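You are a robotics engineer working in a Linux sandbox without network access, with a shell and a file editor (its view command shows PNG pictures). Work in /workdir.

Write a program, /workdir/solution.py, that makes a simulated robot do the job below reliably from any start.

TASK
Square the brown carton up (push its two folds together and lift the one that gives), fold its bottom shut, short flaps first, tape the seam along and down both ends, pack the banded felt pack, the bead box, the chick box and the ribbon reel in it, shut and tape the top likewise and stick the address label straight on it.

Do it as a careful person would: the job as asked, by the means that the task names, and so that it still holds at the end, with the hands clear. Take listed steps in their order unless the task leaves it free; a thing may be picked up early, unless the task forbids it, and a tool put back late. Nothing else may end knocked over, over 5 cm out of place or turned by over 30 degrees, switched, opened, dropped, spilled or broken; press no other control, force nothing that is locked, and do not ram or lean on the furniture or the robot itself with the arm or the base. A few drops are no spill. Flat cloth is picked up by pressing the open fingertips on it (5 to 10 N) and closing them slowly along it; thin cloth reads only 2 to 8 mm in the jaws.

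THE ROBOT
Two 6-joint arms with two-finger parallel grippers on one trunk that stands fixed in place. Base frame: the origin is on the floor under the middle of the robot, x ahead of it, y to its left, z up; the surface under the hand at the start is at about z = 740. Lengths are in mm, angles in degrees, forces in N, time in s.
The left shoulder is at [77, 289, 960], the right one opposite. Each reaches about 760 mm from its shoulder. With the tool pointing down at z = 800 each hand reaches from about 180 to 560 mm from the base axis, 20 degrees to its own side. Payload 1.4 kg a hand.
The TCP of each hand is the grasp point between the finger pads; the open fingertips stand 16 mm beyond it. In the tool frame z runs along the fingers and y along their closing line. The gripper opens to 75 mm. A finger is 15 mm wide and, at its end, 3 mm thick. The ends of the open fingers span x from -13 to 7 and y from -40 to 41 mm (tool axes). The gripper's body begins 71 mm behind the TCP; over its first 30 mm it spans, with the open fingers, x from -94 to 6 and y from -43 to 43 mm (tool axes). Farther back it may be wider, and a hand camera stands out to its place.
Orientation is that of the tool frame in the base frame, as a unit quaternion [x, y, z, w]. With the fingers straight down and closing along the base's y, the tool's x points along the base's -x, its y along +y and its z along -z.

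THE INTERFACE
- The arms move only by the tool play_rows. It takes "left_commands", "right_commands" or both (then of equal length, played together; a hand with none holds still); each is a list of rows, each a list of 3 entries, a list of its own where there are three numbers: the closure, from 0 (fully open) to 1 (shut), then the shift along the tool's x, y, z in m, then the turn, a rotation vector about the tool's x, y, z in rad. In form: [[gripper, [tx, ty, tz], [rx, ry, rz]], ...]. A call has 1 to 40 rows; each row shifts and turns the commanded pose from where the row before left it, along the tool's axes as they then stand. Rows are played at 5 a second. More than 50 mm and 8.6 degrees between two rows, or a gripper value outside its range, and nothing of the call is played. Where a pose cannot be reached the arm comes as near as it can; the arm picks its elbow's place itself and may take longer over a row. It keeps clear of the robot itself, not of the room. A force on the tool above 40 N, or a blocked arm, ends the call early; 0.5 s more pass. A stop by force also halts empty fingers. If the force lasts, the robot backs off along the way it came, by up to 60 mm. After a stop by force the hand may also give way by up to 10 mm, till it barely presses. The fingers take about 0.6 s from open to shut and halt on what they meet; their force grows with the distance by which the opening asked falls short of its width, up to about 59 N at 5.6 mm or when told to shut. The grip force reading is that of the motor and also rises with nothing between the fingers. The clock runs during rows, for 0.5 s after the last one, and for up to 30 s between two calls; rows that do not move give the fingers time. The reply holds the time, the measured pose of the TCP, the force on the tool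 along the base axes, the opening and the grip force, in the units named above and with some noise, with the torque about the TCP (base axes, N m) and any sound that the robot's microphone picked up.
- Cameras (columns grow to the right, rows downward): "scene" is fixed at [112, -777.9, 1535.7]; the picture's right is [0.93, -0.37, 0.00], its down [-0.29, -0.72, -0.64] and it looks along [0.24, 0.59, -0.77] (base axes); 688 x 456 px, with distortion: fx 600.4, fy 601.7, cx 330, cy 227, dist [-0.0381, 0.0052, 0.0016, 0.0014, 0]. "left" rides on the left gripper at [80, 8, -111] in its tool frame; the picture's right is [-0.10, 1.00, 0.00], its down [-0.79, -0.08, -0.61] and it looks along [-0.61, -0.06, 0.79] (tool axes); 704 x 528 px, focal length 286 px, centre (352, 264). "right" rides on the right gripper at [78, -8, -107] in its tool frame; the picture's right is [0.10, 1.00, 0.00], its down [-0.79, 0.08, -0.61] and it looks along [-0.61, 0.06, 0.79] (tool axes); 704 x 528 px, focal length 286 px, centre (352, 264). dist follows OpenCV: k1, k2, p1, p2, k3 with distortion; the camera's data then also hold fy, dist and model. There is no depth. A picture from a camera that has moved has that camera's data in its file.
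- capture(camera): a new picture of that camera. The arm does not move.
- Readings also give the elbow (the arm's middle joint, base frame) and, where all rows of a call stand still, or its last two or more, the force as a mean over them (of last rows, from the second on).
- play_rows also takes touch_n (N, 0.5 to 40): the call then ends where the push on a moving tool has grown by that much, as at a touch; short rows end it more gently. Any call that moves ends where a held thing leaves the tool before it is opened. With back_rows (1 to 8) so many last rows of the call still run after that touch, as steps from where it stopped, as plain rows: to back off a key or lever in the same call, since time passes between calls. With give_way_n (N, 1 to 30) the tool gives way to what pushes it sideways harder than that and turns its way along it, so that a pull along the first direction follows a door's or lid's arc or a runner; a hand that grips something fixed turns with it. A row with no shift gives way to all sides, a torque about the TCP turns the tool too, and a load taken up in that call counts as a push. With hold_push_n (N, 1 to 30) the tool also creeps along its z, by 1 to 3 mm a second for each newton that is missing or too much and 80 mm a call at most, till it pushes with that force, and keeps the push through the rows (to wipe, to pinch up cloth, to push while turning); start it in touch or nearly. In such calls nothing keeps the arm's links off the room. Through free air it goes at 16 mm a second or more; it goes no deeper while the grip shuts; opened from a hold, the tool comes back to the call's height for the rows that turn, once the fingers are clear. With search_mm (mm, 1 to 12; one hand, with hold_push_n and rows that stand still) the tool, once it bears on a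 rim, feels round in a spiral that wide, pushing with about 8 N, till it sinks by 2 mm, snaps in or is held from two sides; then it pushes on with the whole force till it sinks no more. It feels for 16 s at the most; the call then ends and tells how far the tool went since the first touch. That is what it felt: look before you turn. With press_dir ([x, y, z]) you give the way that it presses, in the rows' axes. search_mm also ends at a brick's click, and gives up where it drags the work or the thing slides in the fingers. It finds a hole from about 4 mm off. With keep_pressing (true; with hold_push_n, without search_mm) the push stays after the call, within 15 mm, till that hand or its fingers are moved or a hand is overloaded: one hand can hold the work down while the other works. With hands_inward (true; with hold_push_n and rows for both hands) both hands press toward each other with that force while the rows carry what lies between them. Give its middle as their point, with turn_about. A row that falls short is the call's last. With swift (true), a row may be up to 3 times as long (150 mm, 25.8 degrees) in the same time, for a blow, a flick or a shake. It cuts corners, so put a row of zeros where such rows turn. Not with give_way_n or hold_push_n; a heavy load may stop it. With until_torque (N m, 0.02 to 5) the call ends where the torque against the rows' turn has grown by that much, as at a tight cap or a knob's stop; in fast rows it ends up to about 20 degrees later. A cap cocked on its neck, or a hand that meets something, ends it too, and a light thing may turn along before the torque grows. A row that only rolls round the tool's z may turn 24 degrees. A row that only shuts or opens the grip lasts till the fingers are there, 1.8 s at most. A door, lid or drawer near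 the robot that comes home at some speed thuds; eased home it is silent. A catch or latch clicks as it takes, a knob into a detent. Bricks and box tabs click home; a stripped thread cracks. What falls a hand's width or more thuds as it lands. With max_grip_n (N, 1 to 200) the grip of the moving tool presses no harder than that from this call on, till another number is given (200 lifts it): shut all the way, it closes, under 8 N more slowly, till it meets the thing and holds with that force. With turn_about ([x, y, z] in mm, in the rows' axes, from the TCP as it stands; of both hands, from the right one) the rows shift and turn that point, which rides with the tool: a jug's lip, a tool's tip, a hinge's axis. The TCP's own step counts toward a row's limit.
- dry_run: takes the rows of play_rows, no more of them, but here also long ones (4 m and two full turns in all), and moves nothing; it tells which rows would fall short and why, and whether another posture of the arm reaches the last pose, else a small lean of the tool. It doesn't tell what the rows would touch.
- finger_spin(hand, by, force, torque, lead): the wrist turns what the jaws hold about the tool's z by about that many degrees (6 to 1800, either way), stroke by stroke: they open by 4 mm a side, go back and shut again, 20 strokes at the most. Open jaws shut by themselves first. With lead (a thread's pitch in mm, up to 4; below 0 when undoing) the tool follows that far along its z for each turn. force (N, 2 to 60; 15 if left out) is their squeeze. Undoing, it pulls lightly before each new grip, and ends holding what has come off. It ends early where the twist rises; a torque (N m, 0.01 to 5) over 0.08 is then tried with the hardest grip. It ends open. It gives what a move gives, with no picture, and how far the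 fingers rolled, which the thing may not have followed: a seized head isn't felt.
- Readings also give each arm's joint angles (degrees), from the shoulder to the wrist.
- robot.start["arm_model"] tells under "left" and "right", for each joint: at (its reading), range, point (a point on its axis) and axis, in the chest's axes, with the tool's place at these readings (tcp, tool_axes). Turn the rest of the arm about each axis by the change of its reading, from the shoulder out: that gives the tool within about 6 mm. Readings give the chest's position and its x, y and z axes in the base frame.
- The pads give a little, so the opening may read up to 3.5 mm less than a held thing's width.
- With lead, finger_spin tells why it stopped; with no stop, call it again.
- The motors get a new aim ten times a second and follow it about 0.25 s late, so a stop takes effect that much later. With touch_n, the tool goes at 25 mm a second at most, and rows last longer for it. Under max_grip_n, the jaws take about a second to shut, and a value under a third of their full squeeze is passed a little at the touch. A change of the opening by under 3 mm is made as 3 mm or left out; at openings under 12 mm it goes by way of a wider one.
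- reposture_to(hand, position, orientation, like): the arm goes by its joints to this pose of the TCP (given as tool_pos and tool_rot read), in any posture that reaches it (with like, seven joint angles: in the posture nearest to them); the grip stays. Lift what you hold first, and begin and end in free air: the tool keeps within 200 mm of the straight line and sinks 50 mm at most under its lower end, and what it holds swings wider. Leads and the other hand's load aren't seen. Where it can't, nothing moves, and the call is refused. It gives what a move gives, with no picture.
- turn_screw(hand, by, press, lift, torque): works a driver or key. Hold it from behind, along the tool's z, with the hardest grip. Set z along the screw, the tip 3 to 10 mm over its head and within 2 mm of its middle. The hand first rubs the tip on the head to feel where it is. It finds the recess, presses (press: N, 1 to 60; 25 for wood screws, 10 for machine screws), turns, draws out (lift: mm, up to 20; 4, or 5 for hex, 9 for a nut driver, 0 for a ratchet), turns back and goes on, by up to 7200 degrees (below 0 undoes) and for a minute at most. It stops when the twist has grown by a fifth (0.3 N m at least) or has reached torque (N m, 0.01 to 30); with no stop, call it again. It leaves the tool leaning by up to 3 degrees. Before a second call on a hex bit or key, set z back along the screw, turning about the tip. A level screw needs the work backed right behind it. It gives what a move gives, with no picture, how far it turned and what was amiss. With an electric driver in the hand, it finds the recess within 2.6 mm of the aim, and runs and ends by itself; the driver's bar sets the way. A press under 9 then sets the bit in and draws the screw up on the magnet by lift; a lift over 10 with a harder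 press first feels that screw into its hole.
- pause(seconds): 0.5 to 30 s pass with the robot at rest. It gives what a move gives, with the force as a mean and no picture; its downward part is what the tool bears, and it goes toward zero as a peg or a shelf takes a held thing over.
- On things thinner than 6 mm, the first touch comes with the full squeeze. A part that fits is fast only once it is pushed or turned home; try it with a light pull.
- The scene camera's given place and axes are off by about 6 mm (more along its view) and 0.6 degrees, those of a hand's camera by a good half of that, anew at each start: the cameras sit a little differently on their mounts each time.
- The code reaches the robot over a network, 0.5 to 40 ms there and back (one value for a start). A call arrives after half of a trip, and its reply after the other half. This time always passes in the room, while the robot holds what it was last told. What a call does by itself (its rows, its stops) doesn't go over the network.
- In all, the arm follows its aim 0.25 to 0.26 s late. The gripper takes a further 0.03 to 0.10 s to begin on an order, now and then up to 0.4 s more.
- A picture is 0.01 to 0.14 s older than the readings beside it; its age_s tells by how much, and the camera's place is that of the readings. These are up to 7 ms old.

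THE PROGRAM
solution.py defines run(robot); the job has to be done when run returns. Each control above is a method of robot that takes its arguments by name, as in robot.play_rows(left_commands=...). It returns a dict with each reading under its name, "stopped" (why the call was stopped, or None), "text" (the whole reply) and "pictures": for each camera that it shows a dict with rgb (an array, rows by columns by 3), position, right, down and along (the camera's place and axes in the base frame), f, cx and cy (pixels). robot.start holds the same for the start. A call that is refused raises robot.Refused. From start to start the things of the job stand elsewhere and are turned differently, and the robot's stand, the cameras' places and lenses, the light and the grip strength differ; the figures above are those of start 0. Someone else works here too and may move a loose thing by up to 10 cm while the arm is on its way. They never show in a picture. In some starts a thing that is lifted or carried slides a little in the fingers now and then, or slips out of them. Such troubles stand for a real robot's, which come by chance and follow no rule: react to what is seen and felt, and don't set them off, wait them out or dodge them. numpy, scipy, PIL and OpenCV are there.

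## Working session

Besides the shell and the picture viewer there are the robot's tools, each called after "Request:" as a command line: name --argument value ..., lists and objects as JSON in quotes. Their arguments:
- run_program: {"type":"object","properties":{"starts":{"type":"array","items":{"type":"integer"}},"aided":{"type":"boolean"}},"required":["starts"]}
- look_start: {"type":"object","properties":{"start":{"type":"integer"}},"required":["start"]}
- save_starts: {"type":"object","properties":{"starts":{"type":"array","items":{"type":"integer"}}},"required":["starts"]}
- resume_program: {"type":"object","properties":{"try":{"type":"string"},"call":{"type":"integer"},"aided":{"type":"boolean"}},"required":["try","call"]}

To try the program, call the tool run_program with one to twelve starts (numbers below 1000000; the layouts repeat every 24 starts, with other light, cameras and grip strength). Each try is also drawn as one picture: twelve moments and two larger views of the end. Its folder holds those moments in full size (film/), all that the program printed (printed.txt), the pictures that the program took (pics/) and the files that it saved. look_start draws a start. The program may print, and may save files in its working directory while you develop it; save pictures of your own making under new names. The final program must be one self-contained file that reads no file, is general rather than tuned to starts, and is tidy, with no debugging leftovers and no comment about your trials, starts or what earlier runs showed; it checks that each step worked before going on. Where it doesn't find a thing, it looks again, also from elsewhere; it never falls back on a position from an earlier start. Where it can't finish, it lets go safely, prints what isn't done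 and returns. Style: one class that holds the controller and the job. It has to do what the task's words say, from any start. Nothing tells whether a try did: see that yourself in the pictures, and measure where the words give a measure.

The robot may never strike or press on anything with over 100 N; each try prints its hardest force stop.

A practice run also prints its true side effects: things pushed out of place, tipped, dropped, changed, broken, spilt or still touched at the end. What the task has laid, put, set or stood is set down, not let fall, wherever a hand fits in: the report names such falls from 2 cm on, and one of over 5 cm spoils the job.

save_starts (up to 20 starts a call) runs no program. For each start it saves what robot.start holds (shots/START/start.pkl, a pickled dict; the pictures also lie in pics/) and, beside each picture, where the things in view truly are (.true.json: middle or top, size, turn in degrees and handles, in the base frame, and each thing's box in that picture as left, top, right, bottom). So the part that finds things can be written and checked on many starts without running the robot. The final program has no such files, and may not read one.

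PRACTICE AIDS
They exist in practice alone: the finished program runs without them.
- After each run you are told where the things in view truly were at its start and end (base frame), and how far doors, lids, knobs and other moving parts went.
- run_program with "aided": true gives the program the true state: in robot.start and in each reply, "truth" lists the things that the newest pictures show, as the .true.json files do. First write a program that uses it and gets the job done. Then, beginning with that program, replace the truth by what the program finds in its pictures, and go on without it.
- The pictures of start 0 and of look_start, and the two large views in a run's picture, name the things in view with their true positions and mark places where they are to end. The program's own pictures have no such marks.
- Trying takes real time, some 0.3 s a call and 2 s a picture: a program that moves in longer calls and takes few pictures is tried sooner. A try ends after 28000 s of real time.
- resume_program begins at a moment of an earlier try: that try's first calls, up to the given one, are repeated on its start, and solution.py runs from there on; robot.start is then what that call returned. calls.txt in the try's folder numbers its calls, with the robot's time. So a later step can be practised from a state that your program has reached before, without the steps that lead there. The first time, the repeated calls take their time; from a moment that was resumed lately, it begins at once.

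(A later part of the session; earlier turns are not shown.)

```bash
cd /workdir; ls; wc -l src/*.py dev.py x3.py
```

```text
__pycache__
c0.txt
c1.txt
cal1.py
cal2.py
cal3.py
cal4.py
core.py
dev.py
exp.py
fake.py
fk.sh
fr.py
geo.py
kin.py
last.sh
lay.py
lib.py
ortho.py
pics
runs
s_tape.py
shots
solution.py
src
st
start0
tile.py
v
x.py
x2.py
x3.py
x4.py
  176 src/10_geometry.py
  115 src/20_carton.py
   39 src/25_gun.py
   16 src/27_goods.py
  103 src/28_sight.py
  320 src/30_control.py
   55 src/40_square.py
   92 src/50_turn.py
   50 src/60_fold.py
  156 src/70_tape.py
  109 src/80_pack.py
  130 dev.py
   65 x3.py
 1426 total
```

```bash
cd /workdir; cat src/10_geometry.py src/20_carton.py src/25_gun.py src/27_goods.py
```

```text
"""Square up a flat carton, tape its bottom, pack it, tape its top and label it.

Lengths are in mm, angles in degrees and forces in N, all in the base frame.
"""
import re
from contextlib import suppress

import cv2
import numpy as np
from scipy.optimize import least_squares
from scipy.spatial.transform import Rotation

X, Y, Z = np.eye(3)
TABLE = 740.0
SIDE = {"left": 1, "right": -1}
OTHER = {"left": "right", "right": "left"}

# The arms: link lengths, joint ranges and joint stiffness (N m per rad).
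UPPER_ARM, FOREARM, ELBOW_BEND, WRIST = 264.0, 252.2, 13.76, 73.9
WRIST_TO_TCP = np.array([44.0, 0.0, 166.4])
LOWEST = np.array([-148.0, -88.0, 31.0, -88.0, 2.0, -118.0])
HIGHEST = np.array([173.0, 118.0, 175.0, 88.0, 178.0, 118.0])
STIFFNESS = np.array([80.0, 80.0, 80.0, 10.0, 10.0, 10.0])
PARKED = np.array([-20.0, -10.0, 100.0, 60.0, 90.0, 0.0])
STROKE = 75.0
ARMS_APART = 30.0

# The hand as balls: a finger in rows of (z, x from, x to, radius), the rest as (x, y, z, radius).
FINGER_ROWS = ((14, -6, 5, 2), (4, -17, 3, 3.5), (-8, -27, 2, 5), (-22, -38, 0, 7), (-37, -56, -3, 10),
               (-56, -81, -6, 13.5))
HAND_BALLS = ([(x, y, -90, 22) for x in (-74, -44, -14) for y in (-25, 25)]
              + [(-44, 0, z, 33) for z in (-120, -145, -166)]
              + [(x, 0, -119, 10) for x in (5, 25, 45, 62)] + [(88, 0, -119, 24)])

# The carton: half the distances between its creases, its card and its flaps.
HALF_LENGTH, HALF_WIDTH, HALF_HEIGHT, SHORT_CREASE = 110.0, 75.0, 48.0, 44.9
CARD, FLAP = 3.5, 76.0


class Trouble(Exception):
    """A step of the job can't be done."""


def vec(*values):
    return np.array(values, float)


def unit(v):
    v = np.asarray(v, float)
    return v / np.linalg.norm(v, axis=-1, keepdims=True)


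def sin(deg):
    return np.sin(np.radians(deg))


def cos(deg):
    return np.cos(np.radians(deg))


def arctan(y, x):
    return np.degrees(np.arctan2(y, x))


def times(amount, direction):
    """Amounts of any shape, each along a direction."""
    return np.asarray(amount, float)[..., None] * direction


def apply(matrix, v):
    return (matrix @ np.asarray(v, float)[..., None])[..., 0]


def turn(axis, deg):
    """Rotation matrices about an axis; both arguments broadcast."""
    cross = np.cross(np.eye(3), unit(axis)[..., None, :])
    deg = np.asarray(deg, float)[..., None, None]
    return np.eye(3) + sin(deg) * cross + (1 - cos(deg)) * (cross @ cross)


def frame(z, x):
    """Axes, as columns, with the given z and an x as near as may be to the given one."""
    z, x = np.broadcast_arrays(unit(z), np.asarray(x, float))
    x = unit(x - z * (x * z).sum(-1, keepdims=True))
    return np.stack([x, np.cross(z, x), z], -1)


def heading(deg):
    return times(cos(deg), X) + times(sin(deg), Y)


def angle_between(a, b):
    return np.degrees(np.arccos(np.clip(((a * b).sum((-1, -2)) - 1) / 2, -1, 1)))


def combinations(*choices):
    """Every combination of the choices."""
    return [a.ravel() for a in np.meshgrid(*[np.asarray(c, float) for c in choices], indexing="ij")]


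def blend(knots, at):
    """Rows on the polygon through the knots, at fractional knot numbers."""
    knots = np.asarray(knots, float)
    low = np.clip(np.floor(at).astype(int), 0, max(len(knots) - 2, 0))
    share = (at - low).reshape(-1, *[1] * (knots.ndim - 1))
    return knots[low] * (1 - share) + knots[np.minimum(low + 1, len(knots) - 1)] * share


def forward(hand, q):
    """The TCP, the tool's axes, the arm's joints and the wrist link's axes, as the motors reckon them."""
    side = SIDE[hand]
    q = np.moveaxis(np.asarray(q, float), -1, 0)
    swing = turn(Z, -side * q[0])
    points = [vec(60, 300 * side, 960) + 20 * swing[..., 0]]
    for length, lean in ((UPPER_ARM, q[1]), (FOREARM, q[1] + q[2] - ELBOW_BEND), (WRIST, q[1] + q[2] + q[3])):
        points.append(points[-1] + length * (times(sin(lean), swing[..., 0]) + times(cos(lean), Z)))
    link = swing @ turn(Y, q[1] + q[2] + q[3])
    axes = link @ turn(X, side * (90 - q[4])) @ turn(Z, -side * q[5])
    return points[-1] + axes @ WRIST_TO_TCP, axes, points, link


def inverse(hand, position, axes):
    """The joint angles for a pose of the TCP; out of reach, the elbow is straight."""
    side = SIDE[hand]
    wrist = position - axes @ WRIST_TO_TCP - vec(60, 300 * side, 960)
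    swing = arctan(wrist[..., 1], wrist[..., 0])
    local = turn(Z, -swing) @ axes
    pitch = (arctan(local[..., 0, 2], local[..., 2, 2]) + 60) % 360 - 60
    yaw = np.degrees(np.arcsin(np.clip(-local[..., 1, 2], -1, 1)))
    rest = turn(X, -yaw) @ turn(Y, -pitch) @ local
    out = np.hypot(wrist[..., 0], wrist[..., 1]) - 20 - WRIST * sin(pitch)
    up = wrist[..., 2] - WRIST * cos(pitch)
    span = np.hypot(out, up)
    bend = np.degrees(np.arccos(np.clip((span ** 2 - UPPER_ARM ** 2 - FOREARM ** 2) / (2 * UPPER_ARM * FOREARM), -1, 1)))
    lean = arctan(out, up) - arctan(FOREARM * sin(bend), UPPER_ARM + FOREARM * cos(bend))
    q = [-side * swing, lean, bend + ELBOW_BEND, pitch - lean - bend - ELBOW_BEND, 90 - side * yaw,
         -side * arctan(rest[..., 1, 0], rest[..., 0, 0])]
    return np.stack(q, -1)


def margin(q):
    """How far the joints are from the ends of their ranges."""
    return np.minimum(q - LOWEST, HIGHEST - q).min(-1)


def attitudes(step=13, most=105):
    """Tool axes spread evenly over all that point down or lean by up to the given angle."""
    ways = [times(sin(tilt), heading(np.linspace(0, 360, 1 + int(360 * sin(tilt) / step), endpoint=False))) - cos(tilt) * Z
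            for tilt in np.arange(0, most, step)]
    upright = frame(np.vstack(ways), vec(0.01, 0.003, 1))
    return (upright[:, None] @ turn(Z, np.arange(0, 360, 15))).reshape(-1, 3, 3)


def hand_balls(opening):
    """Balls (x, y, z, radius) that fill the hand, in tool axes."""
    fingers = [(x, side * (opening / 2 + r), z, r) for z, first, last, r in FINGER_ROWS for side in (1, -1)
               for x in np.linspace(first, last, 2 + int((last - first) / (1.5 * r + 9)))]
    return np.array(fingers + HAND_BALLS, float)


def block_gaps(centres, blocks):
    """The distance of each point from the nearest block; a block is (centre, axes, half size)."""
    middle, axes, half = (np.array(part, np.float32) for part in zip(*blocks))
    columns = axes.transpose(1, 2, 0).reshape(3, -1)
    local = centres.astype(np.float32) @ columns - np.einsum("mi,mij->jm", middle, axes).ravel()
    beyond = np.abs(local).reshape(*local.shape[:-1], 3, len(half)) - half.T
    outside = np.sqrt((np.maximum(beyond, 0) ** 2).sum(-2))
    return (outside + np.minimum(beyond.max(-2), 0)).min(-1)


def ball_gaps(balls, others):
    """The least distance between two sets of balls, each (centres, radii)."""
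    (a, radii), (b, other_radii) = balls, others
    squares = (a * a).sum(-1)[..., :, None] + (b * b).sum(-1)[..., None, :] - 2 * a @ np.swapaxes(b, -1, -2)
    return (np.sqrt(np.maximum(squares, 0)) - radii[:, None] - other_radii).min((-1, -2))



TIP = vec(-0.5, 0, 16)
ATTITUDES = attitudes()
OUTSIDE = vec(HALF_LENGTH + CARD, HALF_WIDTH + CARD, HALF_HEIGHT)
GAUGE_LEAN = 24.0
GAUGE = {hand: fold / sin(GAUGE_LEAN) - 6 for hand, fold in (("left", 4.0), ("right", 9.2))}
GAUGE_TIP = {hand: vec(-3, -SIDE[hand] * (GAUGE[hand] / 2 + 3), 16) for hand in SIDE}
CROSSWISE = OUTSIDE[[1, 0, 2]]
FLAPS = {"right": (0, 1), "left": (0, -1), "far": (1, 1), "near": (1, -1)}


def upright(centre, axes):
    """The pose of a standing carton, with z up and x along its seam to the right."""
    return centre, frame(Z, axes[:, 0] * -np.sign(axes[1, 0]))


def crease(box, name):
    """The middle of an upper flap's crease, the way out of its wall and its half length."""
    (centre, axes), (axis, sign) = box, FLAPS[name]
    out = sign * axes[:, axis]
    return (centre + out * (OUTSIDE[axis] - CARD / 2) + Z * (SHORT_CREASE, HALF_HEIGHT)[axis], out,
            (HALF_WIDTH, HALF_LENGTH)[axis])


def on_flap(box, name, deg, radius, along=0.0, off=CARD / 2):
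    """A point on the outside of an upper flap that is folded in by an angle, and the flap's normal."""
    middle, out, _ = crease(box, name)
    normal = cos(deg) * out + sin(deg) * Z
    return middle + radius * (cos(deg) * Z - sin(deg) * out) + off * normal + along * np.cross(Z, out), normal


def open_carton(box, folds):
    """Blocks for the walls of a standing carton and for those upper flaps whose angles are given."""
    blocks = []
    for name in FLAPS:
        middle, out, half = crease(box, name)
        blocks.append((vec(*middle[:2], (middle[2] + TABLE) / 2), frame(Z, out), vec(CARD / 2, half, (middle[2] - TABLE) / 2)))
        if name in folds:
            point, normal = on_flap(box, name, folds[name], FLAP / 2, off=0)
            blocks.append((point, frame(unit(point - middle), normal), vec(CARD / 2, half, FLAP / 2)))
    return blocks


def whole_carton(box, ends, size=OUTSIDE):
    """One block round a carton whose flaps stand out by so much at its two ends."""
    (centre, axes), (below, above) = box, ends
    return centre + axes[:, 2] * (above - below) / 2, axes, size + Z * (above + below) / 2


def tube(box, hinge, ends, size):
    """Blocks for a carton whose flaps stand out at its ends, without the flap at the hinge."""
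    (centre, axes), out = box, -(HALF_HEIGHT + FLAP / 2) * Z
    flaps = [(out + side * (size[0] - CARD / 2) * X, vec(CARD / 2, size[1], FLAP / 2)) for side in (1, -1)]
    flaps += [(out - hinge[1] * Y, vec(size[0], CARD / 2, FLAP / 2))]
    return [(centre + axes @ middle, axes, half) for middle, half in flaps] + [whole_carton(box, (0, ends[1]), size)]


def lowest_point(block):
    return block[0][2] - np.abs(block[1][2]) @ block[2]


def press_knot(point, normal, force, blocks, axes=ATTITUDES):
    """A knot at which the shut fingertips push on a face; they hold best with their ends or narrow sides."""
    local = apply(np.swapaxes(axes, -1, -2), normal)
    dislike = (1 + local[..., 2]) / 2 + 4 * np.maximum(np.abs(local[..., 1]) - 0.3, 0)
    return dict(place=point + times(np.abs(local) @ vec(7.5, 3, 0), normal), axes=axes, force=-force * normal,
                blocks=blocks, dislike=np.where(local[..., 2] > 0.15, np.inf, dislike))


def hook_knot(box, name, deg, radius, force, blocks, opening, along=0.0, rise=0.0):
    """A knot at which the jaws straddle a flap's edge and the outer finger's pad pushes the flap."""
    point, normal = on_flap(box, name, deg, radius, along)
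    out = crease(box, name)[1]
    tilt, lean, swivel, side = combinations(range(-40, 51, 8), range(-60, 61, 10), (-20, -10, 0, 10, 20), (1, -1))
    across = np.cross(Z, out)
    fingers = times(cos(lean), -times(cos(tilt), Z) - times(sin(tilt), out)) + times(sin(lean), across)
    axes = frame(fingers, times(side, across)) @ turn(Z, swivel)
    inward = axes[:, :, 1] * -np.sign(axes[:, :, 1] @ out)[:, None]
    local = apply(np.swapaxes(axes, 1, 2), normal)
    place = point + rise * Z + inward * opening / 2 + times(7.5 * np.abs(local[:, 0]), normal)
    slant = tilt + max(deg, 0)
    dislike = (swivel / 20) ** 2 + (lean / 60) ** 2 + (np.maximum(slant - 100, 0) / 25) ** 2
    return dict(place=place, axes=axes, force=-force * normal, blocks=blocks,
                dislike=np.where((slant >= 0) & (slant < 145), dislike, np.inf))


def fold_knot(box, name, deg, radius, force, blocks):
    """A knot at which the shut fingertips push a flap from above, where the arm is stiffest."""
    axes = ATTITUDES[ATTITUDES[:, 2, 2] < -cos(55)]
    knot = press_knot(*on_flap(box, name, deg, radius), force, blocks, axes)
    return {**knot, "dislike": 5 * (1 + axes[:, 2, 2])}


def pinch_knot(box, name, inward, depth, force, blocks):
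    """A knot at which the jaws straddle an end wall and its folded flap, off the middle, where the hand has room."""
    middle, out, _ = crease(box, name)
    tilts = (0,) if depth >= 0 else (-16, -8, 0, 8, 16)
    tilt, lean, side, along = combinations(tilts, (-16, -8, 0, 8, 16), (1, -1), (5, 15, 25, 35))
    across = times(side, np.cross(Z, out))
    fingers = times(sin(lean), across) + times(sin(tilt), out) - times(cos(lean) * cos(tilt), Z)
    return dict(place=middle - inward * out - depth * Z + times(along, across), force=-force * Z, blocks=blocks,
                axes=frame(fingers, across), dislike=(np.abs(lean) + np.abs(tilt)) / 20)


def standing(place, azimuth, height):
    """The pose of a carton that stands with its z down and its x to the right at this azimuth."""
    along = -heading(azimuth)
    return vec(*place, TABLE + height), np.column_stack([along, np.cross(-Z, along), -Z])


def lying(place, azimuth, size=OUTSIDE):
    """The pose of a carton on its side, with its z away from the robot."""
    along = -heading(azimuth)
    return vec(*place, TABLE + size[1]), np.column_stack([along, -Z, np.cross(Z, along)])


# The tape gun, in axes that start at its roller: x to its nose, y to the side of its roll, z up as it lies.
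ROLLER, GUN_HEIGHT, GUN_WEIGHT = 12.0, 29.0, 3.3
ROLL, GUN_MASS = vec(-102, 58, 0), vec(-120, 60, -10)
GUN_BALLS = np.array([(0, 0, z, ROLLER) for z in (-14, 0, 14)]
                     + [(ROLL[0] + 39 * cos(a), ROLL[1] + 39 * sin(a), z, 14) for a in range(0, 360, 30) for z in (-12, 12)]
                     + [(x, 32, 0, 16) for x in (-175, -210, -245, -280)]
                     + [(x, y, -26, 3) for x, y in ((-25, 0), (-55, 3), (-90, 5), (-125, 12), (-160, 15), (-25, 25), (-160, 70))])
TAPING_GRIP = vec(-178, 32, -7), frame(vec(sin(15), 0, -cos(15)), X)
TURNING_GRIP = vec(-235, 32, -2), frame(vec(sin(10), 0, -cos(10)), -X)


def gun_blocks(gun):
    origin, axes = gun
    return {"gun head": (origin + axes @ vec(-75, 49, 0), axes, vec(88, 62, GUN_HEIGHT)),
            "gun handle": (origin + axes @ vec(-228, 32, 0), axes, vec(68, 10, 16))}


def swung(gun, deg):
    """The pose of the lying gun after a turn about its roll."""
    origin, axes = gun
    pivot = origin + axes @ ROLL
    return pivot + apply(turn(Z, deg), origin - pivot), turn(Z, deg) @ axes


def rolling(tilt):
    """The axes of the gun as it rolls along x; at no tilt its nose points down."""
    nose, side = vec(sin(tilt), 0, -cos(tilt)), vec(-cos(tilt), 0, -sin(tilt))
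    return np.column_stack([nose, side, np.cross(nose, side)])


def hold_knot(box, height, force, blocks):
    """A knot at which the open fingertips press both long flaps down."""
    centre, axes = box
    tilt, side, swivel = combinations(range(-50, 51, 10), (1, -1), (-20, 0, 20))
    tool = turn(Z, swivel) @ frame(times(sin(tilt), axes[:, 0]) - times(cos(tilt), Z), times(side, axes[:, 0]))
    return dict(place=centre + times(HALF_HEIGHT + CARD / 2 + height + 7.5 * np.abs(tool[:, 2, 0]), Z), axes=tool,
                force=-force * Z, blocks=blocks, dislike=(tilt / 40) ** 2 + (swivel / 20) ** 2)


# The goods: half their sizes, and for each its side of the carton, how far out it lies and what it lies on.
GOODS = {"felt pack": vec(55.5, 26.5, 13), "bead box": vec(35, 22.5, 14), "chick box": vec(42.5, 20, 17.5),
         "ribbon reel": vec(27, 27, 12)}
STOWAGE = {"felt pack": (1, 31, None), "bead box": (1, 35, "felt pack"), "chick box": (-1, 37, None),
           "ribbon reel": (-1, 33, "chick box")}
FLOOR = 7.0
DOWN = frame(-Z, X)


def filled(half):
    """Balls (x, y, z, radius) that fill a flat block."""
    reach = half[:2] - half[2]
    x, y = combinations(np.linspace(-reach[0], reach[0], 4), (-reach[1], reach[1]))
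    return np.column_stack([x, y, 0 * x, 0 * x + half[2]])
```

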